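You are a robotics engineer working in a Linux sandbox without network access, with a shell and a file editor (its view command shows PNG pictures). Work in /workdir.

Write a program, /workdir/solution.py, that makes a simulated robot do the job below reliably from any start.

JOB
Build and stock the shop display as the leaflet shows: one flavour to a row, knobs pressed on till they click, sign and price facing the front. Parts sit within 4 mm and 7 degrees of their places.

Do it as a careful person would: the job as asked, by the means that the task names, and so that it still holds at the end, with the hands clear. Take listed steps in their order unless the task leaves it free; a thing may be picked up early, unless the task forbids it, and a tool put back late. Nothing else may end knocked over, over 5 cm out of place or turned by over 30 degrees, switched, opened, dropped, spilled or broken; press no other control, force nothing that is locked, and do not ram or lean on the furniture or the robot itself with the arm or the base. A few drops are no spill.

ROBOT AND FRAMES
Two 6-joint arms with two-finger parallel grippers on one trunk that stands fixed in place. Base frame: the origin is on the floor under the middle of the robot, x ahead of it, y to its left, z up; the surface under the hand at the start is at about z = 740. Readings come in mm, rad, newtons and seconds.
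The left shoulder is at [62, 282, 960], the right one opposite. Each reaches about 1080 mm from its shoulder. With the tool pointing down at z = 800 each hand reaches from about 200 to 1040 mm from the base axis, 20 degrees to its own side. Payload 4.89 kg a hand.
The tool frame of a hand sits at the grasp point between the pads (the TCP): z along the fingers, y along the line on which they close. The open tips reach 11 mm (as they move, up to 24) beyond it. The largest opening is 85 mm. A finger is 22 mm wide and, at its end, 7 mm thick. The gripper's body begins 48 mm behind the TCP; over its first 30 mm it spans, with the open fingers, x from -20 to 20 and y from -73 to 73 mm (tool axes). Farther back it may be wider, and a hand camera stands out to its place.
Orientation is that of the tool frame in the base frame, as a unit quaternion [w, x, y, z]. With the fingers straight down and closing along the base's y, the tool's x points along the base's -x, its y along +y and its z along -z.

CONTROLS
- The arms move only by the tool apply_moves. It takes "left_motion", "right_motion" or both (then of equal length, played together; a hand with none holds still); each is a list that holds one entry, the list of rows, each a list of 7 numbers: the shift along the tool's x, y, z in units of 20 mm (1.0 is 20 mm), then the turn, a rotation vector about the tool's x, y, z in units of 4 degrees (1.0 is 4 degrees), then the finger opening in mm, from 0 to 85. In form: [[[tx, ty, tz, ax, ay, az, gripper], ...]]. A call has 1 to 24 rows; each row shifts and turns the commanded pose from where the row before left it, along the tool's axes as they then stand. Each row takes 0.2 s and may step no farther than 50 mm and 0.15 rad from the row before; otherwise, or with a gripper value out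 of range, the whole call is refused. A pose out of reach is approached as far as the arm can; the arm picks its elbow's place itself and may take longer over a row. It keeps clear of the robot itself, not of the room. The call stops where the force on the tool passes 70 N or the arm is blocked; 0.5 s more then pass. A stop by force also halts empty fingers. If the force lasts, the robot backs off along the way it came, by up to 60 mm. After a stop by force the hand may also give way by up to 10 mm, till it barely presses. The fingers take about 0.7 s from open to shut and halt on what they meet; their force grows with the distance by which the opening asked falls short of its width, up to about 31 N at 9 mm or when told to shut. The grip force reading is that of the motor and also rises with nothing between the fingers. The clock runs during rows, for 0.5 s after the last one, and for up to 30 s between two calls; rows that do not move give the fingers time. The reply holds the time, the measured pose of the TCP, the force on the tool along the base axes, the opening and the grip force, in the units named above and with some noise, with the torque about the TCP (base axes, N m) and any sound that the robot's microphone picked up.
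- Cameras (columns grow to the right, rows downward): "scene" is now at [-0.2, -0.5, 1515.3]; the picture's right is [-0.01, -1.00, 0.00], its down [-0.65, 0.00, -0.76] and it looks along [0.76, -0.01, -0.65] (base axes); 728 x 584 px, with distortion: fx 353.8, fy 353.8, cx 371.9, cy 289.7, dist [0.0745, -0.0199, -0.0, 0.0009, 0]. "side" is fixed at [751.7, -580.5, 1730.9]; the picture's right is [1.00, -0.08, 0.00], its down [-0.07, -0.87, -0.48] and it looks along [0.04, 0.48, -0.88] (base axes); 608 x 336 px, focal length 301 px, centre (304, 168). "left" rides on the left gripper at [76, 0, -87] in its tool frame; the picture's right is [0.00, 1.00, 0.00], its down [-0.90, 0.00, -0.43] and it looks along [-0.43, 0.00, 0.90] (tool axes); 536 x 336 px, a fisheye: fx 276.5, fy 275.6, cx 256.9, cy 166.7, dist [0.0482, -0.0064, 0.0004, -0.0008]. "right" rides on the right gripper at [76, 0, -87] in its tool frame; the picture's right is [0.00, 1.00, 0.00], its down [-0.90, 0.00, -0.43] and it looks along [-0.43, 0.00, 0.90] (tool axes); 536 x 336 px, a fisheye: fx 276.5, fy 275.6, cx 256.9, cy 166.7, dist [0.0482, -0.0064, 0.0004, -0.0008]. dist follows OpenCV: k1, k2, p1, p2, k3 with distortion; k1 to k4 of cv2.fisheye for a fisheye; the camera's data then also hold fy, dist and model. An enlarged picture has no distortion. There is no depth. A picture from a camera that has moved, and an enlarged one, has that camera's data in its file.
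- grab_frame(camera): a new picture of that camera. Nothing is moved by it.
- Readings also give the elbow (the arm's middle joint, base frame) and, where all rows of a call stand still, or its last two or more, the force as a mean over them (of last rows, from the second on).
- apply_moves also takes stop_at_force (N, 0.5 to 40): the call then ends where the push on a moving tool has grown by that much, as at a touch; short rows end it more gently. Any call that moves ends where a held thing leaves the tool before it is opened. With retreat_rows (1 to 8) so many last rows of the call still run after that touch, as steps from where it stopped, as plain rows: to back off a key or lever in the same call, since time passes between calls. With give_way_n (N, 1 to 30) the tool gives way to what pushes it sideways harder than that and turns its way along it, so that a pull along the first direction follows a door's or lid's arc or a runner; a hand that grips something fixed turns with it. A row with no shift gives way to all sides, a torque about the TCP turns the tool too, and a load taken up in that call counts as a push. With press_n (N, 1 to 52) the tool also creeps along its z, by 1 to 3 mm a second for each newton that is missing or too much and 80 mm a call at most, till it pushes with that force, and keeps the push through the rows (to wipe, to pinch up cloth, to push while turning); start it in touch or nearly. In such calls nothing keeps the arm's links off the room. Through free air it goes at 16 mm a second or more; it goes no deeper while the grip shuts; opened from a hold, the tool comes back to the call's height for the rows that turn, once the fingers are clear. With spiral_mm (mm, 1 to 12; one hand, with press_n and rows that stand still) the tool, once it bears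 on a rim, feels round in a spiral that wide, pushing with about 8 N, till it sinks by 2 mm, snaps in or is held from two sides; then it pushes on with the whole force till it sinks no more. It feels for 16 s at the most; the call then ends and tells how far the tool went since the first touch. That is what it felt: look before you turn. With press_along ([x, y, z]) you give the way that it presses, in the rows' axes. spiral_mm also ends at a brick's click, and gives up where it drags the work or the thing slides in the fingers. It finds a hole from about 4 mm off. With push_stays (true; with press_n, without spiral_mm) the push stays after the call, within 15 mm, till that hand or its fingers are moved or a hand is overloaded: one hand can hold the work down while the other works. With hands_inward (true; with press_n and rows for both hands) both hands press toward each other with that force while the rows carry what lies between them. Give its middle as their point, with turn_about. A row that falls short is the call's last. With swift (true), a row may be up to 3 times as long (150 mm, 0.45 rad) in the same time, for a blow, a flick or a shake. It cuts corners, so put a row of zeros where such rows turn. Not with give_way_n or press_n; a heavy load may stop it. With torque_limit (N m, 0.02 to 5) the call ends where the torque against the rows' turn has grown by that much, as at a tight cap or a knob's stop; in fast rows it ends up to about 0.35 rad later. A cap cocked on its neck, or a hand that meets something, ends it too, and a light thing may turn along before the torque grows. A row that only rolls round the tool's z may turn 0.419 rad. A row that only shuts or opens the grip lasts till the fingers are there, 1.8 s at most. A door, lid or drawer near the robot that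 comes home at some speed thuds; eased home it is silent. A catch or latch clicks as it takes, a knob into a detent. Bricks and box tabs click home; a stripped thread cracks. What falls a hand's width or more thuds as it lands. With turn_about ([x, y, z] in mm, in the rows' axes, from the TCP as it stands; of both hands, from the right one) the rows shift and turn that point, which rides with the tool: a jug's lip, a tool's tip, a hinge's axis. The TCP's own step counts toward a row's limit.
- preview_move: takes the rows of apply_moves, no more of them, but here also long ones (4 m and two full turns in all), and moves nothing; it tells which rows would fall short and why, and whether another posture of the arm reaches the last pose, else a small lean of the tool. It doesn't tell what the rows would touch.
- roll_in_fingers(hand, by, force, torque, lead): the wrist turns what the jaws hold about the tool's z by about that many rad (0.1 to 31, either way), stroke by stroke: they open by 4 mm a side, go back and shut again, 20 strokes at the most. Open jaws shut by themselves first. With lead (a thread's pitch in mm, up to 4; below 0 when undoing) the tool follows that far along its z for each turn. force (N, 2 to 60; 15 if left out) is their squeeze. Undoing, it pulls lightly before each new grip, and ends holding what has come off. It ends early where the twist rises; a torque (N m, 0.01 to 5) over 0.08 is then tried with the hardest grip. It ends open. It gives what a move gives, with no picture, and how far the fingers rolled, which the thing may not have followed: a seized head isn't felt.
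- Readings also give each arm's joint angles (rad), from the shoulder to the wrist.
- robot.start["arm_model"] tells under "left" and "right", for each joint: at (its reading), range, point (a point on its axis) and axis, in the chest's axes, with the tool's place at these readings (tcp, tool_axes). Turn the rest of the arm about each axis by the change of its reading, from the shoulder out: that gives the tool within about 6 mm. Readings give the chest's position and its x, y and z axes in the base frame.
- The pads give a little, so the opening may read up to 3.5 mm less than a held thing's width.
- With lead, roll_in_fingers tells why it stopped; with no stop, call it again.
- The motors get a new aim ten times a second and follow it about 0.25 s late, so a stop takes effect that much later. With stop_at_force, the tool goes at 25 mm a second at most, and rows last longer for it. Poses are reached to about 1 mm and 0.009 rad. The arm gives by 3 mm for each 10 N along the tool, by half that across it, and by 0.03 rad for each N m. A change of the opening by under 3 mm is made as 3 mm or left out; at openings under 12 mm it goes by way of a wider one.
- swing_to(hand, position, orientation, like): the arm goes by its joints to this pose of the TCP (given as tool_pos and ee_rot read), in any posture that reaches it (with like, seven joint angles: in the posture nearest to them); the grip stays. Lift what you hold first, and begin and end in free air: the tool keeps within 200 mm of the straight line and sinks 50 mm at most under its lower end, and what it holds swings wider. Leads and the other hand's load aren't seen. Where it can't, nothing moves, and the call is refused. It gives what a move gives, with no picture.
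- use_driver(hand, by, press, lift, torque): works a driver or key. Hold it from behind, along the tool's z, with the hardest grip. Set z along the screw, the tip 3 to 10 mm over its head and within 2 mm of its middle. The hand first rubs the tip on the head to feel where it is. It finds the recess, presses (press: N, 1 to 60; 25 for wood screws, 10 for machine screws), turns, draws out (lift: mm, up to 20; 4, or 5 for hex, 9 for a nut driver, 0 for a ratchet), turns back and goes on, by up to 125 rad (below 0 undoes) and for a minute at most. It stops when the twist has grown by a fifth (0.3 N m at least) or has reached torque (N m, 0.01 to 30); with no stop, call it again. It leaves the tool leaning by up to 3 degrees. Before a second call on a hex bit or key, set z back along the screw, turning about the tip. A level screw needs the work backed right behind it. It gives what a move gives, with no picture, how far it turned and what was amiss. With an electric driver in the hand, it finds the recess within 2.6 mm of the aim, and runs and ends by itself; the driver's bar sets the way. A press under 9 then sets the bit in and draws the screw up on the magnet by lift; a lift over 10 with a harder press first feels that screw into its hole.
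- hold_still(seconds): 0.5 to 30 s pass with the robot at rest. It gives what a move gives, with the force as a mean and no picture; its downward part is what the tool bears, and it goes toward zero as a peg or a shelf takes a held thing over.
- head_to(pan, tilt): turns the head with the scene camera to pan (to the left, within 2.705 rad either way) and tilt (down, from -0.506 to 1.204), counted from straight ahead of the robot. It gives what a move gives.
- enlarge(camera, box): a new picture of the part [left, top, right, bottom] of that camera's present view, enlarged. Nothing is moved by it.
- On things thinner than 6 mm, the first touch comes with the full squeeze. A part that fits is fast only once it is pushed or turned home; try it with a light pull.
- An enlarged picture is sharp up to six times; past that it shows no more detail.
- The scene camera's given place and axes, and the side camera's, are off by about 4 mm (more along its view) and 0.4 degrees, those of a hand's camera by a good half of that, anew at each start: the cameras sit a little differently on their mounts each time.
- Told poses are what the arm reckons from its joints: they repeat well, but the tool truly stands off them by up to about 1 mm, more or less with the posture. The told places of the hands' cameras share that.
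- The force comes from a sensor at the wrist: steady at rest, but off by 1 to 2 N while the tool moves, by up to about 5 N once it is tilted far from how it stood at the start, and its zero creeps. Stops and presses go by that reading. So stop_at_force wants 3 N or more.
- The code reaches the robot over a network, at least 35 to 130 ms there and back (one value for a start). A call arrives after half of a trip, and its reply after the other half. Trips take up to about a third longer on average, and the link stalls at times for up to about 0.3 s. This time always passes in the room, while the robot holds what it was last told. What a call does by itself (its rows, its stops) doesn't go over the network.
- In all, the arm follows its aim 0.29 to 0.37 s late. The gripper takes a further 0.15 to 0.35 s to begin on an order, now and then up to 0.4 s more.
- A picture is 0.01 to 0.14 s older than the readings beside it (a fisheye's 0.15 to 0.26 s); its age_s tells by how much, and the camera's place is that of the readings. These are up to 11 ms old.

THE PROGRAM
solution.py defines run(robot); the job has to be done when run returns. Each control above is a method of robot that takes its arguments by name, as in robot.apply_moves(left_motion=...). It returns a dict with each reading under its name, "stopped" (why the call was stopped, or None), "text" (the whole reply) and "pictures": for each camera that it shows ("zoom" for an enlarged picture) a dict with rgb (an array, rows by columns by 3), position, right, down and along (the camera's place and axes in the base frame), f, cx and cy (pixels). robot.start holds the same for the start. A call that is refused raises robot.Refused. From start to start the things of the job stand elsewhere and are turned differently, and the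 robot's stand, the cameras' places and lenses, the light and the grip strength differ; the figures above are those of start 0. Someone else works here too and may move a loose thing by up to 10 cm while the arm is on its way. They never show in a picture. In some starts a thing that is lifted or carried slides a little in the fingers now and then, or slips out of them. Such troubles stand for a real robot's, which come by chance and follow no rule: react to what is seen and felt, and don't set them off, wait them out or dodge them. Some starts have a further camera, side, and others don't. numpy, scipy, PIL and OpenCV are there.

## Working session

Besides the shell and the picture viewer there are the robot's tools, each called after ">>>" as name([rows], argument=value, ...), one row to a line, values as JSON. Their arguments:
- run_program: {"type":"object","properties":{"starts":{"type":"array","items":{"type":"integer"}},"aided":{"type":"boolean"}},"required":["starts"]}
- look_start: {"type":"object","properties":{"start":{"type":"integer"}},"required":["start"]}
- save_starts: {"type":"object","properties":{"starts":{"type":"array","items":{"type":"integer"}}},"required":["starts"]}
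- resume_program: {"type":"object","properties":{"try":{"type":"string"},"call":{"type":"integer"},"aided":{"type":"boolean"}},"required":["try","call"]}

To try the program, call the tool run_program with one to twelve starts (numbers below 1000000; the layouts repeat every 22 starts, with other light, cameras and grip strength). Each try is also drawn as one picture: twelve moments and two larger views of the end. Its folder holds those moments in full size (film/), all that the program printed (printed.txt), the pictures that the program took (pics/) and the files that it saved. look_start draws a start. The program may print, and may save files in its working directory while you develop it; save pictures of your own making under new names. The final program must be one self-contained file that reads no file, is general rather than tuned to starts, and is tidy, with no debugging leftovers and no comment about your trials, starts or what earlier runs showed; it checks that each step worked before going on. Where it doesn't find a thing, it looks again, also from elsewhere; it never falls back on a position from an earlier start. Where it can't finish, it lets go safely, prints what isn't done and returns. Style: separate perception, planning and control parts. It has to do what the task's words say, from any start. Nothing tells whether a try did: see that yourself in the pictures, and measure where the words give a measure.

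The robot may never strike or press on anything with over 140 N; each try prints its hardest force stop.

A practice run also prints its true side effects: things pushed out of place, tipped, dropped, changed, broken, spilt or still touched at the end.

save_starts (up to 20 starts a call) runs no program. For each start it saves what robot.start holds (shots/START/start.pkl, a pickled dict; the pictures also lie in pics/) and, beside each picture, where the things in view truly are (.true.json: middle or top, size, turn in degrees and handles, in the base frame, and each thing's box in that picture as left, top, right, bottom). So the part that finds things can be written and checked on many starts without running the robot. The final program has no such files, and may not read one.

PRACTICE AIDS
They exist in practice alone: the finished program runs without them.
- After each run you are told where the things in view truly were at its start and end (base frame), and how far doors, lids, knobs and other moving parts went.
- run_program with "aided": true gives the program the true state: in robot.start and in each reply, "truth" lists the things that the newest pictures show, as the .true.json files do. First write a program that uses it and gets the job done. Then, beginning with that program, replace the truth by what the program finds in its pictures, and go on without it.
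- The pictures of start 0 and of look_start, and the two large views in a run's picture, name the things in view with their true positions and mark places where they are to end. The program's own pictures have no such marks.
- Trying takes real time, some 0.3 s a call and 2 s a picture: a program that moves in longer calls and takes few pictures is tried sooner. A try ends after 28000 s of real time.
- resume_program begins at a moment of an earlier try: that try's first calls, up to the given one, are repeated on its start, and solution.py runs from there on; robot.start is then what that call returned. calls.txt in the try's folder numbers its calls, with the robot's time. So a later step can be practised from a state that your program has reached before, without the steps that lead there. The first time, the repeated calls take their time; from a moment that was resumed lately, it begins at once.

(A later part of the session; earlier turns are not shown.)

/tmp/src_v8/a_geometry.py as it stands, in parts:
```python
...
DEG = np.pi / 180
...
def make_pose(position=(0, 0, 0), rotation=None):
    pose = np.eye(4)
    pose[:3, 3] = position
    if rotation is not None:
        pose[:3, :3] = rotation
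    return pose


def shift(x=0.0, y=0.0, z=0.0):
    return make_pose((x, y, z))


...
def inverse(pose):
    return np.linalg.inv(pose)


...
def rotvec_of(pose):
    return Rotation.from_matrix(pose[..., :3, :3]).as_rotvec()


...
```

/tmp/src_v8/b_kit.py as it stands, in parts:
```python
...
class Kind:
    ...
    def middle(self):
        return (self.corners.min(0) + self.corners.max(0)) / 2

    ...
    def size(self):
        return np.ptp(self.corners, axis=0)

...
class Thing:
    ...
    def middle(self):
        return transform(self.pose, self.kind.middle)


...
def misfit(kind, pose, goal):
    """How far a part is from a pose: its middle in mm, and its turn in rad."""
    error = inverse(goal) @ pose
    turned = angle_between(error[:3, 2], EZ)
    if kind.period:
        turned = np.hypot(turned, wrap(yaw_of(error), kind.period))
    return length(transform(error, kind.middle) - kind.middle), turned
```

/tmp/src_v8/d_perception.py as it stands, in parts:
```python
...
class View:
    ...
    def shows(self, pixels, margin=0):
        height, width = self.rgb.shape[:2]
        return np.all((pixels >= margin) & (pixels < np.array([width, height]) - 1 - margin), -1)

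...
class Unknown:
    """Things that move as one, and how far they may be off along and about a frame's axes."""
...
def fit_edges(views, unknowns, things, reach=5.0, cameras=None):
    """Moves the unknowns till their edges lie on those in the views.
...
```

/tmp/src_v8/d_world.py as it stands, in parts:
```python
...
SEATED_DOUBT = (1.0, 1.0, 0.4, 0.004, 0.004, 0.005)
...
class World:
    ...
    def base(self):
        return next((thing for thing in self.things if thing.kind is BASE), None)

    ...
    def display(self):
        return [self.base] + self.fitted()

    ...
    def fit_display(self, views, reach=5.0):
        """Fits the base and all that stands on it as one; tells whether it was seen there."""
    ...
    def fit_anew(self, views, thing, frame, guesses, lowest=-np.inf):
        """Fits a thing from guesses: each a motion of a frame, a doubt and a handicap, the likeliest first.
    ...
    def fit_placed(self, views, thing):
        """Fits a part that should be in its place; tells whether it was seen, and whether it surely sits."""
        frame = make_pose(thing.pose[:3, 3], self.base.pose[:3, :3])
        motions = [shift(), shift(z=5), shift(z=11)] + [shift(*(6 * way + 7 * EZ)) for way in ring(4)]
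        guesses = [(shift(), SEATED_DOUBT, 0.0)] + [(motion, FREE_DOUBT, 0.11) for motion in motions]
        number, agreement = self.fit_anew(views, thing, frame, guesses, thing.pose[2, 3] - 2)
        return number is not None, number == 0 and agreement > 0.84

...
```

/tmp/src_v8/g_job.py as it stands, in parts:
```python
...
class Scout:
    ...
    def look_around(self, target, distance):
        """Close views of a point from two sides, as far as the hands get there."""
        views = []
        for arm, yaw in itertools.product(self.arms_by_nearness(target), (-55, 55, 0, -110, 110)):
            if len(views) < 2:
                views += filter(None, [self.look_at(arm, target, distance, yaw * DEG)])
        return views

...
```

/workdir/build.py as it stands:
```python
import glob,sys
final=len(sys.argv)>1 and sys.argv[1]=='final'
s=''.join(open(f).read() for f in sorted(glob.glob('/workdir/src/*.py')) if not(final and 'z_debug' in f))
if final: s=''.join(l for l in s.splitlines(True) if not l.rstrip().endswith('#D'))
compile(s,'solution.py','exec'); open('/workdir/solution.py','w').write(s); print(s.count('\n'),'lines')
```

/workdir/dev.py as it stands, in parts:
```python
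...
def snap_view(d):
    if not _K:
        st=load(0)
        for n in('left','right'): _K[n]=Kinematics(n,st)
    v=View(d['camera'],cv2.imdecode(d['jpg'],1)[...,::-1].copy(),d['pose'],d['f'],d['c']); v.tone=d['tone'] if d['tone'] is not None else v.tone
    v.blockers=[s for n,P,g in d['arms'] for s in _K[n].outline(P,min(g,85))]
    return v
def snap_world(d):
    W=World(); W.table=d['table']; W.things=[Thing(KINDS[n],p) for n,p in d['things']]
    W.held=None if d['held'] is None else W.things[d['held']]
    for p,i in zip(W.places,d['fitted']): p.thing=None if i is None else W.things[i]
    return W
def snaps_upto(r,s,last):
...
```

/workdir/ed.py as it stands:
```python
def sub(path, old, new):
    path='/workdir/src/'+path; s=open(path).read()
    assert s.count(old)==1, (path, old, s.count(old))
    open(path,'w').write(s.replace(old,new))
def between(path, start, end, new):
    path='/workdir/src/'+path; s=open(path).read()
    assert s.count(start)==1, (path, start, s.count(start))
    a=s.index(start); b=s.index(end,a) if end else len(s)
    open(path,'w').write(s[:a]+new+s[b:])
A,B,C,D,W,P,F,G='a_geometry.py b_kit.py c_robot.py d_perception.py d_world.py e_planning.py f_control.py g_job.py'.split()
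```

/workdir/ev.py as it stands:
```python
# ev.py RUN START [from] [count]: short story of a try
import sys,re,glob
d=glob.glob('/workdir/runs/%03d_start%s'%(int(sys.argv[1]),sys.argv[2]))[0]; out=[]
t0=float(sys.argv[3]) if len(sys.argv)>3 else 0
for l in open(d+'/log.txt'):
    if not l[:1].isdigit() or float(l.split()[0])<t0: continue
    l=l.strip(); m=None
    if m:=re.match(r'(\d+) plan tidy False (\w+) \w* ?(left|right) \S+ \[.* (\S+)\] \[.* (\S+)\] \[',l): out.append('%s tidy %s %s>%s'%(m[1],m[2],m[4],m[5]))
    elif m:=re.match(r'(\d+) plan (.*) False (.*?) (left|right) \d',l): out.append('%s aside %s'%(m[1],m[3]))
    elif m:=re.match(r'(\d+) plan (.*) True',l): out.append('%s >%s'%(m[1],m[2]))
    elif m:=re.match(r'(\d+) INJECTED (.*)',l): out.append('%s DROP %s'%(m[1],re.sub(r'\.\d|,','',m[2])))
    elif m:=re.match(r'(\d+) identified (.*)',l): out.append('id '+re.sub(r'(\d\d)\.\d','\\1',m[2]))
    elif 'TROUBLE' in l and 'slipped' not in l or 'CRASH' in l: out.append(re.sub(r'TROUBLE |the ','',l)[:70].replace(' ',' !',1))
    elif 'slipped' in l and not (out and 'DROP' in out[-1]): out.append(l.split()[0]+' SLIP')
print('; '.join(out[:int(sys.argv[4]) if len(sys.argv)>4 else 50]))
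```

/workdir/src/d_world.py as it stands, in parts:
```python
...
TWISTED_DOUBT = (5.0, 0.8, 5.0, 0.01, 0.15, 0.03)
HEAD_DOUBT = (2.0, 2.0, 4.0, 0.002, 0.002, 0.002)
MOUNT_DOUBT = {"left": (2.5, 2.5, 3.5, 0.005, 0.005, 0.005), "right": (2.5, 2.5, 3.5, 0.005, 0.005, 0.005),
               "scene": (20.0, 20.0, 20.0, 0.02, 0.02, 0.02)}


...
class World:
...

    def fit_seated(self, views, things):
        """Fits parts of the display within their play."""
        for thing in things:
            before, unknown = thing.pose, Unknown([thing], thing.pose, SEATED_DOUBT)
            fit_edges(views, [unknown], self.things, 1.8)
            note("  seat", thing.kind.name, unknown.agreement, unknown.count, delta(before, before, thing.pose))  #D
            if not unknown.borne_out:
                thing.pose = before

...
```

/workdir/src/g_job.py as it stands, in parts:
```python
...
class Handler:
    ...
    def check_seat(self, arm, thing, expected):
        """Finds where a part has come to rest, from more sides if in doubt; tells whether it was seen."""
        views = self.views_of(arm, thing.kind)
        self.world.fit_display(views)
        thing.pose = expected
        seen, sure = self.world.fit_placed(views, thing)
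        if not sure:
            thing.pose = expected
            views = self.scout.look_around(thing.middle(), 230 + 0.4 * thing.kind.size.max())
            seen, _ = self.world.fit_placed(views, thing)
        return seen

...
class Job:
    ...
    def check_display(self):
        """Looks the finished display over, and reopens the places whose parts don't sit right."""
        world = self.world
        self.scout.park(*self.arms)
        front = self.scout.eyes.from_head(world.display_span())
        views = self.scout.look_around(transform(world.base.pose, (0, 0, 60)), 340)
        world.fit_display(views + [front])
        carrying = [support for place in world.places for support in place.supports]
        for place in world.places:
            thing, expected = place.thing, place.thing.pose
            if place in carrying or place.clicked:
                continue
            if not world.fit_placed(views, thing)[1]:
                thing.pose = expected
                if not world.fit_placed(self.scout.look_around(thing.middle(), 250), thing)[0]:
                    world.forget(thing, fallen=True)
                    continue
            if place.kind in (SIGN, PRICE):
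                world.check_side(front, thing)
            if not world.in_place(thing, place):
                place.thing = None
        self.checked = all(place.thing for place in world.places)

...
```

```bash
cd /workdir && python3 - <<'E'
from ed import *
sub(W,'''HEAD_DOUBT = (2.0, 2.0, 4.0, 0.002, 0.002, 0.002)
''','''HEAD_DOUBT = (2.0, 2.0, 4.0, 0.002, 0.002, 0.002)
POSTURE_DOUBT = (1.5, 1.5, 1.5, 0.003, 0.003, 0.003)
NO_DOUBT = (1e-3, 1e-3, 1e-3, 1e-5, 1e-5, 1e-5)
''')
sub(W,'''    def fit_seated(self, views, things):''','''    def lined_up(self, views):
        """The hands' views, each with its pose corrected by the display that it shows."""
        for view in views:
            unknown = Unknown(self.display(), self.base.pose, NO_DOUBT)
            fit_edges([view], [unknown], self.things, 4.0, {view.camera: POSTURE_DOUBT})
            note("  lined up", unknown.agreement, unknown.count)  #D
        return views

    def fit_seated(self, views, things):''')
sub(G,'''            views = self.scout.look_around(thing.middle(), 230 + 0.4 * thing.kind.size.max())
            seen, _ = self.world.fit_placed(views, thing)''','''            views = self.scout.look_around(thing.middle(), 230 + 0.4 * thing.kind.size.max())
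            seen, _ = self.world.fit_placed(self.world.lined_up(views), thing)''')
sub(G,'''        world.fit_display(views + [front])
        carrying''','''        world.fit_display(views + [front])
        world.lined_up(views)
        carrying''')
sub(G,'''                if not world.fit_placed(self.scout.look_around(thing.middle(), 250), thing)[0]:''',
'''                if not world.fit_placed(world.lined_up(self.scout.look_around(thing.middle(), 250)), thing)[0]:''')
E
cat > exp/lineup.py <<'E'
from dev import *
import dev
S=snaps_upto(28,248,560)
def note(*a): print(*[np.round(x,2) if not isinstance(x,str) else x for x in a])
dev.note=note
for pair in ((544,546),(548,550),(554,556)):
  for lu in (0,1):
    W=snap_world(S[pair[0]]); V=[snap_view(S[n]) for n in pair]; P0=[v.pose for v in V]
    if lu:
        W.lined_up(V)
        for v,p in zip(V,P0): d=inverse(p)@v.pose; print(d[:3,3].round(2),(rotvec_of(d)/DEG).round(2))
    dev.note=lambda *a:0
    out=[]
    for p in W.places[8:17]:
        t=p.thing; e=t.pose; fr=make_pose(t.pose[:3,3],W.base.pose[:3,:3]); n,a=W.fit_anew(V,t,fr,[(shift(),SEATED_DOUBT,0)]); out.append('%.2f/%.1f'%(a,misfit(t.kind,t.pose,W.base.pose@p.pose)[0])); t.pose=e
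    print(pair,lu,*out); dev.note=note
E
python3 -m exp.lineup
```

```text
(544, 546) 0 0.98/1.0 0.97/1.4 0.89/1.0 0.96/1.0 0.96/1.5 0.91/1.6 0.88/1.4 0.69/1.0 0.71/1.4
  lined up 0.86 2330
  lined up 0.81 2101
[-0.09  0.34  0.09] [-0.02 -0.01 -0.02]
[-0.26  0.1   0.27] [-0.1  -0.01 -0.  ]
(544, 546) 1 0.95/0.4 0.97/0.8 0.92/0.8 0.94/0.6 0.97/1.3 0.93/1.3 0.93/0.8 0.74/0.4 0.74/1.0
(548, 550) 0 0.99/0.8 0.99/1.3 0.92/1.2 0.97/1.4 0.97/1.4 0.96/1.8 0.91/1.7 0.84/0.6 0.94/1.5
  lined up 0.88 2144
  lined up 0.85 1855
[-0.44 -0.04  0.46] [ 0.02 -0.03 -0.11]
[-0.08 -0.44  0.42] [-0.12 -0.03 -0.01]
(548, 550) 1 0.96/0.7 0.99/1.1 0.95/1.2 0.96/1.3 0.97/1.4 0.95/1.6 0.91/1.3 0.89/0.5 0.94/1.1
(554, 556) 0 0.60/1.1 0.00/1.6 0.75/4.5 0.91/3.0 0.83/3.4 0.78/3.1 0.80/3.5 0.74/2.7 0.74/3.8
  lined up 0.83 1964
  lined up 0.84 1917
[ 1.15 -1.9  -0.67] [-0.19  0.05  0.06]
[-1.11 -0.83 -0.15] [-0.11 -0.07  0.05]
(554, 556) 1 0.94/0.7 0.95/1.6 0.99/0.9 0.97/1.5 0.99/1.5 1.00/1.2 0.96/1.3 0.85/0.6 0.96/1.0
```

```bash
cd /workdir && python3 build.py && python3 -m exp.jobsim 0 3 2>&1 | tail -5
```

```text
2771 lines
0 ok 14s ~pricebl ~knob ~knob B ...................
1 ok 13s ~redtub ~knob B ...................
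2 ok 11s ~browntu ~pricebl ~knob B ...................
```

>>> run_program(starts=[254,259,260,261,262,263,264,265,266,267,268,269])

```text
start 254: the program ran to its end; ended at 1161 s after 568 calls; force stops 0; side effects: none; picture: runs/029_start254/film.png
truly, at the start (base frame, mm): display base middle [839.0, -1.0, 756.0], turned -88.0 degrees; short post middle [1083.0, -229.0, 764.0], turned -124.0 degrees; short post middle [884.0, -444.0, 764.0], turned -84.0 degrees; display shelf middle [646.0, -346.0, 746.0], turned -89.0 degrees; tall post middle [894.0, -375.0, 781.0], turned -132.0 degrees; tall post middle [933.0, -560.0, 781.0], turned -36.0 degrees; display shelf middle [805.0, -407.0, 746.0], turned -93.0 degrees; header sign middle [946.0, -359.0, 797.0], turned -91.0 degrees; price block middle [662.0, -49.0, 756.0], turned 132.0 degrees; spiral cracker tub middle [733.0, 308.0, 766.0], turned -151.0 degrees; spiral cracker tub middle [879.0, 282.0, 766.0], turned 97.0 degrees; spiral cracker tub middle [646.0, 304.0, 766.0], turned 158.0 degrees; macaroni tub middle [985.0, 314.0, 766.0], turned -41.0 degrees; macaroni tub middle [949.0, 190.0, 766.0], turned -89.0 degrees; macaroni tub middle [711.0, 451.0, 766.0], turned -61.0 degrees; cheese stick tub middle [803.0, 198.0, 766.0], turned -93.0 degrees
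truly, at the end (base frame, mm): display base middle [741.0, -32.0, 756.0], turned -89.0 degrees; short post middle [759.0, -150.0, 784.0], turned 106.0 degrees; short post middle [754.0, 86.0, 784.0], turned 9.0 degrees; display shelf middle [757.0, -31.0, 792.0], turned 92.0 degrees; tall post middle [819.0, 87.0, 801.0], turned -106.0 degrees; tall post middle [824.0, -149.0, 801.0], turned 26.0 degrees; display shelf middle [823.0, -31.0, 826.0], turned 91.0 degrees; header sign middle [821.0, -31.0, 889.0], turned -89.0 degrees; price block middle [644.0, -35.0, 768.0], turned -89.0 degrees; spiral cracker tub middle [689.0, -34.0, 778.0], turned -119.0 degrees; spiral cracker tub middle [689.0, 35.0, 778.0], turned 69.0 degrees; spiral cracker tub middle [691.0, -101.0, 778.0], turned 149.0 degrees; macaroni tub middle [757.0, -31.0, 816.0], turned 4.0 degrees; macaroni tub middle [758.0, -99.0, 816.0], turned -99.0 degrees; macaroni tub middle [755.0, 37.0, 816.0], turned -100.0 degrees; cheese stick tub middle [822.0, -31.0, 850.0], turned -132.0 degrees
The display is built and stocked.

start 259: the program ran to its end; ended at 1052 s after 548 calls; force stops 0; side effects: none; picture: runs/029_start259/film.png
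truly, at the start (base frame, mm): display base middle [827.0, 0.0, 756.0], turned -94.0 degrees; short post middle [603.0, -280.0, 764.0], turned -115.0 degrees; short post middle [903.0, -527.0, 764.0], turned -21.0 degrees; display shelf middle [671.0, -293.0, 746.0], turned -91.0 degrees; tall post middle [1080.0, -223.0, 781.0], turned -13.0 degrees; tall post middle [814.0, -228.0, 781.0], turned 30.0 degrees; display shelf middle [797.0, -414.0, 746.0], turned 78.0 degrees; header sign middle [943.0, -294.0, 797.0], turned -94.0 degrees; price block middle [649.0, 47.0, 756.0], turned -153.0 degrees; spiral cracker tub middle [814.0, 337.0, 766.0], turned -118.0 degrees; spiral cracker tub middle [926.0, 522.0, 766.0], turned -40.0 degrees; spiral cracker tub middle [683.0, 252.0, 766.0], turned -27.0 degrees; macaroni tub middle [671.0, 493.0, 766.0], turned -109.0 degrees; macaroni tub middle [778.0, 213.0, 766.0], turned -101.0 degrees; macaroni tub middle [635.0, 162.0, 766.0], turned 3.0 degrees; cheese stick tub middle [1063.0, 320.0, 766.0], turned 23.0 degrees
truly, at the end (base frame, mm): display base middle [741.0, 0.0, 756.0], turned -93.0 degrees; short post middle [762.0, 117.0, 784.0], turned -100.0 degrees; short post middle [750.0, -119.0, 784.0], turned 14.0 degrees; display shelf middle [756.0, -2.0, 792.0], turned 87.0 degrees; tall post middle [816.0, -122.0, 801.0], turned 83.0 degrees; tall post middle [828.0, 114.0, 801.0], turned 56.0 degrees; display shelf middle [821.0, -3.0, 826.0], turned 87.0 degrees; header sign middle [821.0, -4.0, 889.0], turned -93.0 degrees; price block middle [644.0, 5.0, 768.0], turned -93.0 degrees; spiral cracker tub middle [690.0, 2.0, 778.0], turned -90.0 degrees; spiral cracker tub middle [693.0, 71.0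, 778.0], turned -93.0 degrees; spiral cracker tub middle [686.0, -65.0, 778.0], turned -39.0 degrees; macaroni tub middle [759.0, 66.0, 816.0], turned -161.0 degrees; macaroni tub middle [752.0, -69.0, 816.0], turned -103.0 degrees; macaroni tub middle [756.0, -2.0, 816.0], turned 40.0 degrees; cheese stick tub middle [824.0, 64.0, 850.0], turned -38.0 degrees
The display is built and stocked.

start 260: the program ran to its end; ended at 1076 s after 540 calls; force stops 0; side effects: none; picture: runs/029_start260/film.png
truly, at the start (base frame, mm): display base middle [870.0, -118.0, 756.0], turned -90.0 degrees; short post middle [1006.0, -389.0, 764.0], turned 140.0 degrees; short post middle [887.0, -414.0, 764.0], turned -29.0 degrees; display shelf middle [667.0, -448.0, 746.0], turned -83.0 degrees; tall post middle [720.0, -187.0, 781.0], turned -15.0 degrees; tall post middle [854.0, -297.0, 781.0], turned 1.0 degrees; display shelf middle [761.0, -450.0, 746.0], turned -89.0 degrees; header sign middle [950.0, -405.0, 797.0], turned -90.0 degrees; price block middle [756.0, 80.0, 756.0], turned -23.0 degrees; spiral cracker tub middle [1035.0, 193.0, 766.0], turned -178.0 degrees; spiral cracker tub middle [698.0, 390.0, 766.0], turned 16.0 degrees; spiral cracker tub middle [703.0, 188.0, 766.0], turned 168.0 degrees; macaroni tub middle [912.0, 356.0, 766.0], turned 45.0 degrees; macaroni tub middle [839.0, 192.0, 766.0], turned -25.0 degrees; macaroni tub middle [781.0, 278.0, 766.0], turned 13.0 degrees; cheese stick tub middle [948.0, 82.0, 766.0], turned -98.0 degrees
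truly, at the end (base frame, mm): display base middle [741.0, -105.0, 756.0], turned -90.0 degrees; short post middle [756.0, -224.0, 784.0], turned 162.0 degrees; short post middle [756.0, 13.0, 784.0], turned 9.0 degrees; display shelf middle [822.0, -105.0, 826.0], turned 90.0 degrees; tall post middle [821.0, -224.0, 801.0], turned 6.0 degrees; tall post middle [822.0, 12.0, 801.0], turned 2.0 degrees; display shelf middle [756.0, -105.0, 792.0], turned 90.0 degrees; header sign middle [821.0, -106.0, 889.0], turned -90.0 degrees; price block middle [644.0, -105.0, 768.0], turned -90.0 degrees; spiral cracker tub middle [689.0, -104.0, 778.0], turned 152.0 degrees; spiral cracker tub middle [690.0, -37.0, 778.0], turned 38.0 degrees; spiral cracker tub middle [689.0, -173.0, 778.0], turned 167.0 degrees; macaroni tub middle [756.0, -37.0, 816.0], turned 15.0 degrees; macaroni tub middle [756.0, -173.0, 816.0], turned -34.0 degrees; macaroni tub middle [757.0, -105.0, 816.0], turned 44.0 degrees; cheese stick tub middle [821.0, -173.0, 850.0], turned -118.0 degrees
The display is built and stocked.

start 261: the program ran to its end; ended at 1142 s after 628 calls; force stops 0; side effects: none; picture: runs/029_start261/film.png
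truly, at the start (base frame, mm): display base middle [842.0, -148.0, 756.0], turned -84.0 degrees; short post middle [1021.0, -493.0, 764.0], turned -157.0 degrees; short post middle [891.0, -588.0, 764.0], turned 92.0 degrees; display shelf middle [675.0, -471.0, 746.0], turned -101.0 degrees; tall post middle [894.0, -389.0, 781.0], turned -14.0 degrees; tall post middle [1083.0, -510.0, 781.0], turned -103.0 degrees; display shelf middle [792.0, -572.0, 746.0], turned 91.0 degrees; header sign middle [952.0, -443.0, 797.0], turned -90.0 degrees; price block middle [810.0, 200.0, 756.0], turned 63.0 degrees; spiral cracker tub middle [895.0, 163.0, 766.0], turned 127.0 degrees; spiral cracker tub middle [750.0, 90.0, 766.0], turned -71.0 degrees; spiral cracker tub middle [657.0, -87.0, 766.0], turned 114.0 degrees; macaroni tub middle [718.0, 312.0, 766.0], turned -64.0 degrees; macaroni tub middle [700.0, 225.0, 766.0], turned 6.0 degrees; macaroni tub middle [863.0, 375.0, 766.0], turned 163.0 degrees; cheese stick tub middle [983.0, 89.0, 766.0], turned 120.0 degrees
truly, at the end (base frame, mm): display base middle [753.0, -91.0, 756.0], turned -85.0 degrees; short post middle [780.0, -207.0, 784.0], turned -171.0 degrees; short post middle [757.0, 28.0, 784.0], turned 158.0 degrees; display shelf middle [769.0, -90.0, 792.0], turned 95.0 degrees; tall post middle [823.0, 34.0, 801.0], turned 22.0 degrees; tall post middle [845.0, -201.0, 801.0], turned 13.0 degrees; display shelf middle [835.0, -83.0, 826.0], turned -84.0 degrees; header sign middle [834.0, -83.0, 889.0], turned -85.0 degrees; price block middle [656.0, -100.0, 768.0], turned -84.0 degrees; spiral cracker tub middle [695.0, -28.0, 778.0], turned 172.0 degrees; spiral cracker tub middle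 [702.0, -95.0, 778.0], turned -126.0 degrees; spiral cracker tub middle [709.0, -163.0, 778.0], turned 151.0 degrees; macaroni tub middle [768.0, -90.0, 816.0], turned -89.0 degrees; macaroni tub middle [774.0, -157.0, 816.0], turned -39.0 degrees; macaroni tub middle [762.0, -21.0, 816.0], turned 128.0 degrees; cheese stick tub middle [841.0, -151.0, 850.0], turned 106.0 degrees
The display is built and stocked.

start 262: the program ran to its end; ended at 1355 s after 673 calls; force stops 0; side effects: none; picture: runs/029_start262/film.png
truly, at the start (base frame, mm): display base middle [848.0, -76.0, 756.0], turned -97.0 degrees; short post middle [856.0, -275.0, 764.0], turned 58.0 degrees; short post middle [992.0, -389.0, 764.0], turned 53.0 degrees; display shelf middle [659.0, -436.0, 746.0], turned -101.0 degrees; tall post middle [1049.0, -366.0, 781.0], turned 82.0 degrees; tall post middle [770.0, -283.0, 781.0], turned 81.0 degrees; display shelf middle [836.0, -484.0, 746.0], turned 83.0 degrees; header sign middle [926.0, -444.0, 797.0], turned -93.0 degrees; price block middle [654.0, -19.0, 756.0], turned 63.0 degrees; spiral cracker tub middle [853.0, 118.0, 766.0], turned -14.0 degrees; spiral cracker tub middle [738.0, 119.0, 766.0], turned 98.0 degrees; spiral cracker tub middle [794.0, 229.0, 766.0], turned 106.0 degrees; macaroni tub middle [660.0, 394.0, 766.0], turned -55.0 degrees; macaroni tub middle [715.0, 296.0, 766.0], turned -72.0 degrees; macaroni tub middle [774.0, 417.0, 766.0], turned -118.0 degrees; cheese stick tub middle [989.0, 252.0, 766.0], turned 46.0 degrees
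truly, at the end (base frame, mm): display base middle [761.0, -73.0, 756.0], turned -96.0 degrees; short post middle [789.0, 42.0, 784.0], turned 93.0 degrees; short post middle [763.0, -192.0, 784.0], turned 46.0 degrees; display shelf middle [775.0, -75.0, 792.0], turned 84.0 degrees; tall post middle [829.0, -199.0, 801.0], turned -133.0 degrees; tall post middle [854.0, 35.0, 801.0], turned 104.0 degrees; display shelf middle [842.0, -82.0, 826.0], turned -96.0 degrees; header sign middle [841.0, -82.0, 889.0], turned -96.0 degrees; price block middle [664.0, -62.0, 768.0], turned -96.0 degrees; spiral cracker tub middle [711.0, -68.0, 778.0], turned 60.0 degrees; spiral cracker tub middle [702.0, -135.0, 778.0], turned 72.0 degrees; spiral cracker tub middle [717.0, 0.0, 778.0], turned 69.0 degrees; macaroni tub middle [774.0, -76.0, 816.0], turned -40.0 degrees; macaroni tub middle [767.0, -142.0, 816.0], turned -104.0 degrees; macaroni tub middle [782.0, -7.0, 816.0], turned -107.0 degrees; cheese stick tub middle [849.0, -13.0, 850.0], turned -30.0 degrees
The display is built and stocked.

start 263: the program ran to its end; ended at 1052 s after 556 calls; force stops 0; side effects: none; picture: runs/029_start263/film.png
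truly, at the start (base frame, mm): display base middle [863.0, -3.0, 756.0], turned -94.0 degrees; short post middle [859.0, -388.0, 764.0], turned 19.0 degrees; short post middle [976.0, -463.0, 764.0], turned -35.0 degrees; display shelf middle [674.0, -320.0, 746.0], turned -97.0 degrees; tall post middle [1068.0, -292.0, 781.0], turned 156.0 degrees; tall post middle [886.0, -214.0, 781.0], turned 100.0 degrees; display shelf middle [781.0, -322.0, 746.0], turned -89.0 degrees; header sign middle [949.0, -298.0, 797.0], turned -99.0 degrees; price block middle [677.0, 57.0, 756.0], turned -4.0 degrees; spiral cracker tub middle [846.0, 187.0, 766.0], turned 101.0 degrees; spiral cracker tub middle [907.0, 346.0, 766.0], turned 127.0 degrees; spiral cracker tub middle [761.0, 192.0, 766.0], turned -164.0 degrees; macaroni tub middle [1045.0, 387.0, 766.0], turned -40.0 degrees; macaroni tub middle [731.0, 503.0, 766.0], turned 100.0 degrees; macaroni tub middle [693.0, 386.0, 766.0], turned 1.0 degrees; cheese stick tub middle [812.0, 274.0, 766.0], turned -19.0 degrees
truly, at the end (base frame, mm): display base middle [744.0, -30.0, 756.0], turned -93.0 degrees; short post middle [766.0, 87.0, 784.0], turned 57.0 degrees; short post middle [754.0, -149.0, 784.0], turned -18.0 degrees; display shelf middle [826.0, -34.0, 826.0], turned -93.0 degrees; tall post middle [820.0, -152.0, 801.0], turned 113.0 degrees; tall post middle [831.0, 83.0, 801.0], turned 118.0 degrees; display shelf middle [761.0, -31.0, 792.0], turned 87.0 degrees; header sign middle [825.0, -35.0, 889.0], turned -93.0 degrees; price block middle [647.0, -25.0, 768.0], turned -93.0 degrees; spiral cracker tub middle [693.0, -28.0, 778.0], turned 138.0 degrees; spiral cracker tub middle [696.0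, 41.0, 778.0], turned 102.0 degrees; spiral cracker tub middle [690.0, -96.0, 778.0], turned -168.0 degrees; macaroni tub middle [760.0, -30.0, 816.0], turned -73.0 degrees; macaroni tub middle [764.0, 36.0, 816.0], turned 106.0 degrees; macaroni tub middle [757.0, -99.0, 816.0], turned -21.0 degrees; cheese stick tub middle [826.0, -33.0, 850.0], turned -72.0 degrees
The display is built and stocked.

start 264: the program ran to its end; ended at 1040 s after 539 calls; force stops 0; side effects: none; picture: runs/029_start264/film.png
truly, at the start (base frame, mm): display base middle [860.0, -65.0, 756.0], turned -93.0 degrees; short post middle [609.0, -262.0, 764.0], turned -99.0 degrees; short post middle [1018.0, -171.0, 764.0], turned -148.0 degrees; display shelf middle [680.0, -355.0, 746.0], turned -89.0 degrees; tall post middle [869.0, -440.0, 781.0], turned 147.0 degrees; tall post middle [891.0, -366.0, 781.0], turned -108.0 degrees; display shelf middle [776.0, -361.0, 746.0], turned -86.0 degrees; header sign middle [947.0, -375.0, 797.0], turned -92.0 degrees; price block middle [669.0, -16.0, 756.0], turned 70.0 degrees; spiral cracker tub middle [888.0, 437.0, 766.0], turned 31.0 degrees; spiral cracker tub middle [613.0, 275.0, 766.0], turned 61.0 degrees; spiral cracker tub middle [831.0, 184.0, 766.0], turned 97.0 degrees; macaroni tub middle [792.0, 319.0, 766.0], turned -37.0 degrees; macaroni tub middle [713.0, 450.0, 766.0], turned 62.0 degrees; macaroni tub middle [970.0, 218.0, 766.0], turned -119.0 degrees; cheese stick tub middle [959.0, 129.0, 766.0], turned 70.0 degrees
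truly, at the end (base frame, mm): display base middle [760.0, -66.0, 756.0], turned -93.0 degrees; short post middle [769.0, -185.0, 784.0], turned -94.0 degrees; short post middle [782.0, 51.0, 784.0], turned -128.0 degrees; display shelf middle [841.0, -70.0, 826.0], turned 87.0 degrees; tall post middle [834.0, -188.0, 801.0], turned 164.0 degrees; tall post middle [847.0, 48.0, 801.0], turned -71.0 degrees; display shelf middle [775.0, -68.0, 792.0], turned 87.0 degrees; header sign middle [841.0, -70.0, 889.0], turned -93.0 degrees; price block middle [663.0, -60.0, 768.0], turned -92.0 degrees; spiral cracker tub middle [712.0, 4.0, 778.0], turned 49.0 degrees; spiral cracker tub middle [708.0, -63.0, 778.0], turned 48.0 degrees; spiral cracker tub middle [705.0, -131.0, 778.0], turned 94.0 degrees; macaroni tub middle [775.0, -68.0, 816.0], turned -11.0 degrees; macaroni tub middle [779.0, 0.0, 816.0], turned 18.0 degrees; macaroni tub middle [770.0, -135.0, 816.0], turned -142.0 degrees; cheese stick tub middle [837.0, -138.0, 850.0], turned 57.0 degrees
The display is built and stocked.

start 265: the program ran to its end; ended at 1002 s after 567 calls; force stops 0; side effects: none; picture: runs/029_start265/film.png
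truly, at the start (base frame, mm): display base middle [825.0, -140.0, 756.0], turned -91.0 degrees; short post middle [1036.0, -349.0, 764.0], turned 151.0 degrees; short post middle [766.0, -686.0, 764.0], turned 56.0 degrees; display shelf middle [660.0, -562.0, 746.0], turned -87.0 degrees; tall post middle [840.0, -367.0, 781.0], turned 38.0 degrees; tall post middle [834.0, -427.0, 781.0], turned -142.0 degrees; display shelf middle [760.0, -461.0, 746.0], turned -87.0 degrees; header sign middle [956.0, -445.0, 797.0], turned -79.0 degrees; price block middle [628.0, 192.0, 756.0], turned 91.0 degrees; spiral cracker tub middle [956.0, 346.0, 766.0], turned 104.0 degrees; spiral cracker tub middle [714.0, 245.0, 766.0], turned -111.0 degrees; spiral cracker tub middle [900.0, 210.0, 766.0], turned 159.0 degrees; macaroni tub middle [995.0, -3.0, 766.0], turned 92.0 degrees; macaroni tub middle [737.0, 63.0, 766.0], turned -27.0 degrees; macaroni tub middle [657.0, -104.0, 766.0], turned -53.0 degrees; cheese stick tub middle [994.0, 257.0, 766.0], turned 72.0 degrees
truly, at the end (base frame, mm): display base middle [765.0, -114.0, 756.0], turned -91.0 degrees; short post middle [777.0, -232.0, 784.0], turned 161.0 degrees; short post middle [782.0, 4.0, 784.0], turned 104.0 degrees; display shelf middle [846.0, -116.0, 826.0], turned 89.0 degrees; tall post middle [848.0, 2.0, 801.0], turned 95.0 degrees; tall post middle [843.0, -233.0, 801.0], turned -126.0 degrees; display shelf middle [779.0, -114.0, 792.0], turned 88.0 degrees; header sign middle [845.0, -115.0, 889.0], turned -91.0 degrees; price block middle [667.0, -112.0, 768.0], turned -92.0 degrees; spiral cracker tub middle [714.0, -45.0, 778.0], turned 128.0 degrees; spiral cracker tub middle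 [712.0, -181.0, 778.0], turned -123.0 degrees; spiral cracker tub middle [713.0, -112.0, 778.0], turned 138.0 degrees; macaroni tub middle [778.0, -114.0, 816.0], turned 80.0 degrees; macaroni tub middle [777.0, -182.0, 816.0], turned -30.0 degrees; macaroni tub middle [781.0, -47.0, 816.0], turned -51.0 degrees; cheese stick tub middle [846.0, -115.0, 850.0], turned 10.0 degrees
The display is built and stocked.

start 266: the program ran to its end; ended at 1054 s after 546 calls; force stops 0; side effects: none; picture: runs/029_start266/film.png
truly, at the start (base frame, mm): display base middle [840.0, -150.0, 756.0], turned -90.0 degrees; short post middle [832.0, -339.0, 764.0], turned -147.0 degrees; short post middle [1085.0, -369.0, 764.0], turned -118.0 degrees; display shelf middle [679.0, -480.0, 746.0], turned -91.0 degrees; tall post middle [882.0, -396.0, 781.0], turned -79.0 degrees; tall post middle [600.0, -411.0, 781.0], turned 80.0 degrees; display shelf middle [817.0, -586.0, 746.0], turned -113.0 degrees; header sign middle [950.0, -461.0, 797.0], turned -84.0 degrees; price block middle [678.0, -134.0, 756.0], turned -85.0 degrees; spiral cracker tub middle [933.0, 58.0, 766.0], turned -47.0 degrees; spiral cracker tub middle [940.0, 150.0, 766.0], turned -56.0 degrees; spiral cracker tub middle [668.0, -34.0, 766.0], turned 158.0 degrees; macaroni tub middle [794.0, 239.0, 766.0], turned 89.0 degrees; macaroni tub middle [701.0, 357.0, 766.0], turned 77.0 degrees; macaroni tub middle [901.0, 284.0, 766.0], turned 45.0 degrees; cheese stick tub middle [672.0, 78.0, 766.0], turned 164.0 degrees
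truly, at the end (base frame, mm): display base middle [736.0, -107.0, 756.0], turned -91.0 degrees; short post middle [753.0, 11.0, 784.0], turned -127.0 degrees; short post middle [749.0, -225.0, 784.0], turned 152.0 degrees; display shelf middle [752.0, -107.0, 792.0], turned 89.0 degrees; tall post middle [819.0, 10.0, 801.0], turned -50.0 degrees; tall post middle [815.0, -226.0, 801.0], turned 100.0 degrees; display shelf middle [817.0, -108.0, 826.0], turned -91.0 degrees; header sign middle [817.0, -108.0, 889.0], turned -91.0 degrees; price block middle [639.0, -106.0, 768.0], turned -91.0 degrees; spiral cracker tub middle [684.0, -107.0, 778.0], turned -7.0 degrees; spiral cracker tub middle [686.0, -38.0, 778.0], turned -16.0 degrees; spiral cracker tub middle [684.0, -175.0, 778.0], turned 143.0 degrees; macaroni tub middle [750.0, -174.0, 816.0], turned 69.0 degrees; macaroni tub middle [753.0, -38.0, 816.0], turned 35.0 degrees; macaroni tub middle [752.0, -107.0, 816.0], turned 74.0 degrees; cheese stick tub middle [817.0, -109.0, 850.0], turned -176.0 degrees
The display is built and stocked.

start 267: the program ran to its end; ended at 1061 s after 544 calls; force stops 0; side effects: none; picture: runs/029_start267/film.png
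truly, at the start (base frame, mm): display base middle [865.0, -124.0, 756.0], turned 1.0 degrees; short post middle [913.0, -344.0, 764.0], turned -27.0 degrees; short post middle [815.0, -666.0, 764.0], turned -49.0 degrees; display shelf middle [671.0, -530.0, 746.0], turned -97.0 degrees; tall post middle [852.0, -391.0, 781.0], turned 100.0 degrees; tall post middle [914.0, -535.0, 781.0], turned 58.0 degrees; display shelf middle [775.0, -455.0, 746.0], turned -91.0 degrees; header sign middle [986.0, -492.0, 797.0], turned -95.0 degrees; price block middle [663.0, -80.0, 756.0], turned -160.0 degrees; spiral cracker tub middle [735.0, 155.0, 766.0], turned 15.0 degrees; spiral cracker tub middle [920.0, 171.0, 766.0], turned -92.0 degrees; spiral cracker tub middle [746.0, 266.0, 766.0], turned 102.0 degrees; macaroni tub middle [975.0, 353.0, 766.0], turned -16.0 degrees; macaroni tub middle [1019.0, 230.0, 766.0], turned 24.0 degrees; macaroni tub middle [755.0, 53.0, 766.0], turned -39.0 degrees; cheese stick tub middle [930.0, 60.0, 766.0], turned -59.0 degrees
truly, at the end (base frame, mm): display base middle [744.0, -120.0, 756.0], turned -81.0 degrees; short post middle [740.0, -1.0, 784.0], turned -8.0 degrees; short post middle [777.0, -234.0, 784.0], turned -20.0 degrees; display shelf middle [824.0, -107.0, 826.0], turned 99.0 degrees; tall post middle [805.0, 9.0, 801.0], turned 128.0 degrees; tall post middle [842.0, -224.0, 801.0], turned 77.0 degrees; display shelf middle [759.0, -117.0, 792.0], turned 99.0 degrees; header sign middle [824.0, -108.0, 889.0], turned -81.0 degrees; price block middle [647.0, -136.0, 768.0], turned -81.0 degrees; spiral cracker tub middle [703.0, -196.0, 778.0], turned -5.0 degrees; spiral cracker tub middle [693.0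, -128.0, 778.0], turned -102.0 degrees; spiral cracker tub middle [682.0, -61.0, 778.0], turned 71.0 degrees; macaroni tub middle [749.0, -51.0, 816.0], turned 24.0 degrees; macaroni tub middle [757.0, -117.0, 816.0], turned -7.0 degrees; macaroni tub middle [768.0, -185.0, 816.0], turned -70.0 degrees; cheese stick tub middle [834.0, -173.0, 850.0], turned -89.0 degrees
The display is built and stocked.

start 268: the program ran to its end; ended at 1009 s after 547 calls; force stops 0; side effects: none; picture: runs/029_start268/film.png
truly, at the start (base frame, mm): display base middle [851.0, -55.0, 756.0], turned -90.0 degrees; short post middle [642.0, -58.0, 764.0], turned 66.0 degrees; short post middle [1048.0, -385.0, 764.0], turned -154.0 degrees; display shelf middle [665.0, -363.0, 746.0], turned -94.0 degrees; tall post middle [919.0, -260.0, 781.0], turned -59.0 degrees; tall post middle [870.0, -382.0, 781.0], turned 120.0 degrees; display shelf middle [787.0, -350.0, 746.0], turned -90.0 degrees; header sign middle [967.0, -376.0, 797.0], turned -89.0 degrees; price block middle [621.0, 114.0, 756.0], turned -116.0 degrees; spiral cracker tub middle [876.0, 310.0, 766.0], turned 169.0 degrees; spiral cracker tub middle [720.0, 307.0, 766.0], turned -5.0 degrees; spiral cracker tub middle [802.0, 168.0, 766.0], turned -114.0 degrees; macaroni tub middle [693.0, 91.0, 766.0], turned 176.0 degrees; macaroni tub middle [973.0, 345.0, 766.0], turned -43.0 degrees; macaroni tub middle [718.0, 202.0, 766.0], turned -117.0 degrees; cheese stick tub middle [919.0, 227.0, 766.0], turned 134.0 degrees
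truly, at the end (base frame, mm): display base middle [781.0, -56.0, 756.0], turned -90.0 degrees; short post middle [797.0, 62.0, 784.0], turned 46.0 degrees; short post middle [796.0, -174.0, 784.0], turned -147.0 degrees; display shelf middle [863.0, -57.0, 826.0], turned 89.0 degrees; tall post middle [863.0, 61.0, 801.0], turned -40.0 degrees; tall post middle [861.0, -175.0, 801.0], turned 139.0 degrees; display shelf middle [796.0, -56.0, 792.0], turned 89.0 degrees; header sign middle [862.0, -56.0, 889.0], turned -91.0 degrees; price block middle [684.0, -56.0, 768.0], turned -90.0 degrees; spiral cracker tub middle [730.0, 11.0, 778.0], turned 139.0 degrees; spiral cracker tub middle [729.0, -57.0, 778.0], turned 23.0 degrees; spiral cracker tub middle [729.0, -124.0, 778.0], turned -114.0 degrees; macaroni tub middle [797.0, 12.0, 816.0], turned 164.0 degrees; macaroni tub middle [796.0, -57.0, 816.0], turned -14.0 degrees; macaroni tub middle [795.0, -125.0, 816.0], turned -117.0 degrees; cheese stick tub middle [861.0, -124.0, 850.0], turned 104.0 degrees
The display is built and stocked.

start 269: the program ran to its end; ended at 1057 s after 569 calls; force stops 0; side effects: none; picture: runs/029_start269/film.png
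truly, at the start (base frame, mm): display base middle [877.0, -136.0, 756.0], turned -94.0 degrees; short post middle [626.0, -331.0, 764.0], turned -163.0 degrees; short post middle [870.0, -377.0, 764.0], turned -157.0 degrees; display shelf middle [686.0, -489.0, 746.0], turned -90.0 degrees; tall post middle [870.0, -452.0, 781.0], turned -164.0 degrees; tall post middle [784.0, -696.0, 781.0], turned 10.0 degrees; display shelf middle [771.0, -461.0, 746.0], turned -91.0 degrees; header sign middle [1037.0, -457.0, 797.0], turned -85.0 degrees; price block middle [659.0, -158.0, 756.0], turned -168.0 degrees; spiral cracker tub middle [973.0, 116.0, 766.0], turned 38.0 degrees; spiral cracker tub middle [657.0, 366.0, 766.0], turned -127.0 degrees; spiral cracker tub middle [819.0, 65.0, 766.0], turned -127.0 degrees; macaroni tub middle [855.0, 217.0, 766.0], turned 75.0 degrees; macaroni tub middle [683.0, 132.0, 766.0], turned -58.0 degrees; macaroni tub middle [664.0, 257.0, 766.0], turned 134.0 degrees; cheese stick tub middle [708.0, 19.0, 766.0], turned -88.0 degrees
truly, at the end (base frame, mm): display base middle [739.0, -108.0, 756.0], turned -95.0 degrees; short post middle [763.0, 8.0, 784.0], turned -138.0 degrees; short post middle [744.0, -227.0, 784.0], turned -141.0 degrees; display shelf middle [820.0, -114.0, 826.0], turned 85.0 degrees; tall post middle [829.0, 3.0, 801.0], turned -102.0 degrees; tall post middle [810.0, -232.0, 801.0], turned 46.0 degrees; display shelf middle [753.0, -109.0, 792.0], turned 85.0 degrees; header sign middle [819.0, -115.0, 889.0], turned -95.0 degrees; price block middle [642.0, -101.0, 768.0], turned -95.0 degrees; spiral cracker tub middle [687.0, -104.0, 778.0], turned 88.0 degrees; spiral cracker tub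 middle [694.0, -36.0, 778.0], turned -167.0 degrees; spiral cracker tub middle [681.0, -171.0, 778.0], turned -61.0 degrees; macaroni tub middle [752.0, -110.0, 816.0], turned 30.0 degrees; macaroni tub middle [748.0, -177.0, 816.0], turned -63.0 degrees; macaroni tub middle [758.0, -42.0, 816.0], turned 87.0 degrees; cheese stick tub middle [819.0, -114.0, 850.0], turned -63.0 degrees
The display is built and stocked.
```

```bash
cd /workdir; for s in 254 259 260 261 262 263 264 265 266 267 268 269; do echo "== $s"; python3 ev.py 29 $s | tr ';' '\n' | grep -v "^ *[0-9]* >" | tr '\n' ';' | cut -c1-600; echo; done
```

```text
== 254
id price block up 1.00 [661 -49 756]; 250 SLIP; id short post up 0.00 [786 67 772]; 274 tidy short 0.0>0.0; id short post up 0.00 [741 148 752]; 329 tidy short 0.0>1.0; id short post up 1.00 [685 -567 764];

== 259
id price block up 1.00 [648 48 756];

== 260
id price block up 1.00 [755 79 756]; 338 aside header sign;

== 261
id short post up 1.00 [1021 -493 764]; id price block up 1.00 [811 199 756]; 296 aside header sign; 955 !no header sign is to be found; id header sign up -0.07 [829 -301 751]; 975 tidy header -0.1>-0.1; id header sign up -0.07 [813 -471 751]; 1027 tidy header -0.1>1.0;

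== 262
id price block up 1.00 [655 -17 756]; 231 SLIP; id tall post up 0.10 [871 -329 755]; 254 tidy tall 0.1>0.0; id tall post up -0.00 [771 -266 752]; 301 tidy tall -0.0>1.0; id tall post up 1.00 [784 -293 781]; 416 aside header sign; 426 !header sign is not where it was; 426 aside header sign; 568 SLIP; id shelf up 1.00 [838 -482 746]; 770 !yellow tub has moved; 866 SLIP; id yellow tub up 1.00 [919 225 766]; 1183 SLIP; id price block up 1.00 [723 -383 756];

== 263
id price block up 1.00 [678 57 756]; 742 SLIP; id red tub up 1.00 [750 243 766];

== 264
id price block up 1.00 [669 -15 756];

== 265
id price block up 1.00 [628 189 756]; 263 aside header sign;

== 266
id price block up 1.00 [678 -133 756]; 170 !base is not where it was; 172 !base is not where it was;

== 267
id price block up 1.00 [664 -79 756];

== 268
id price block up 1.00 [620 113 756]; 283 aside header sign;

== 269
id price block up 1.00 [658 -158 756]; 654 SLIP; id yellow tub up 1.00 [761 319 766];
```

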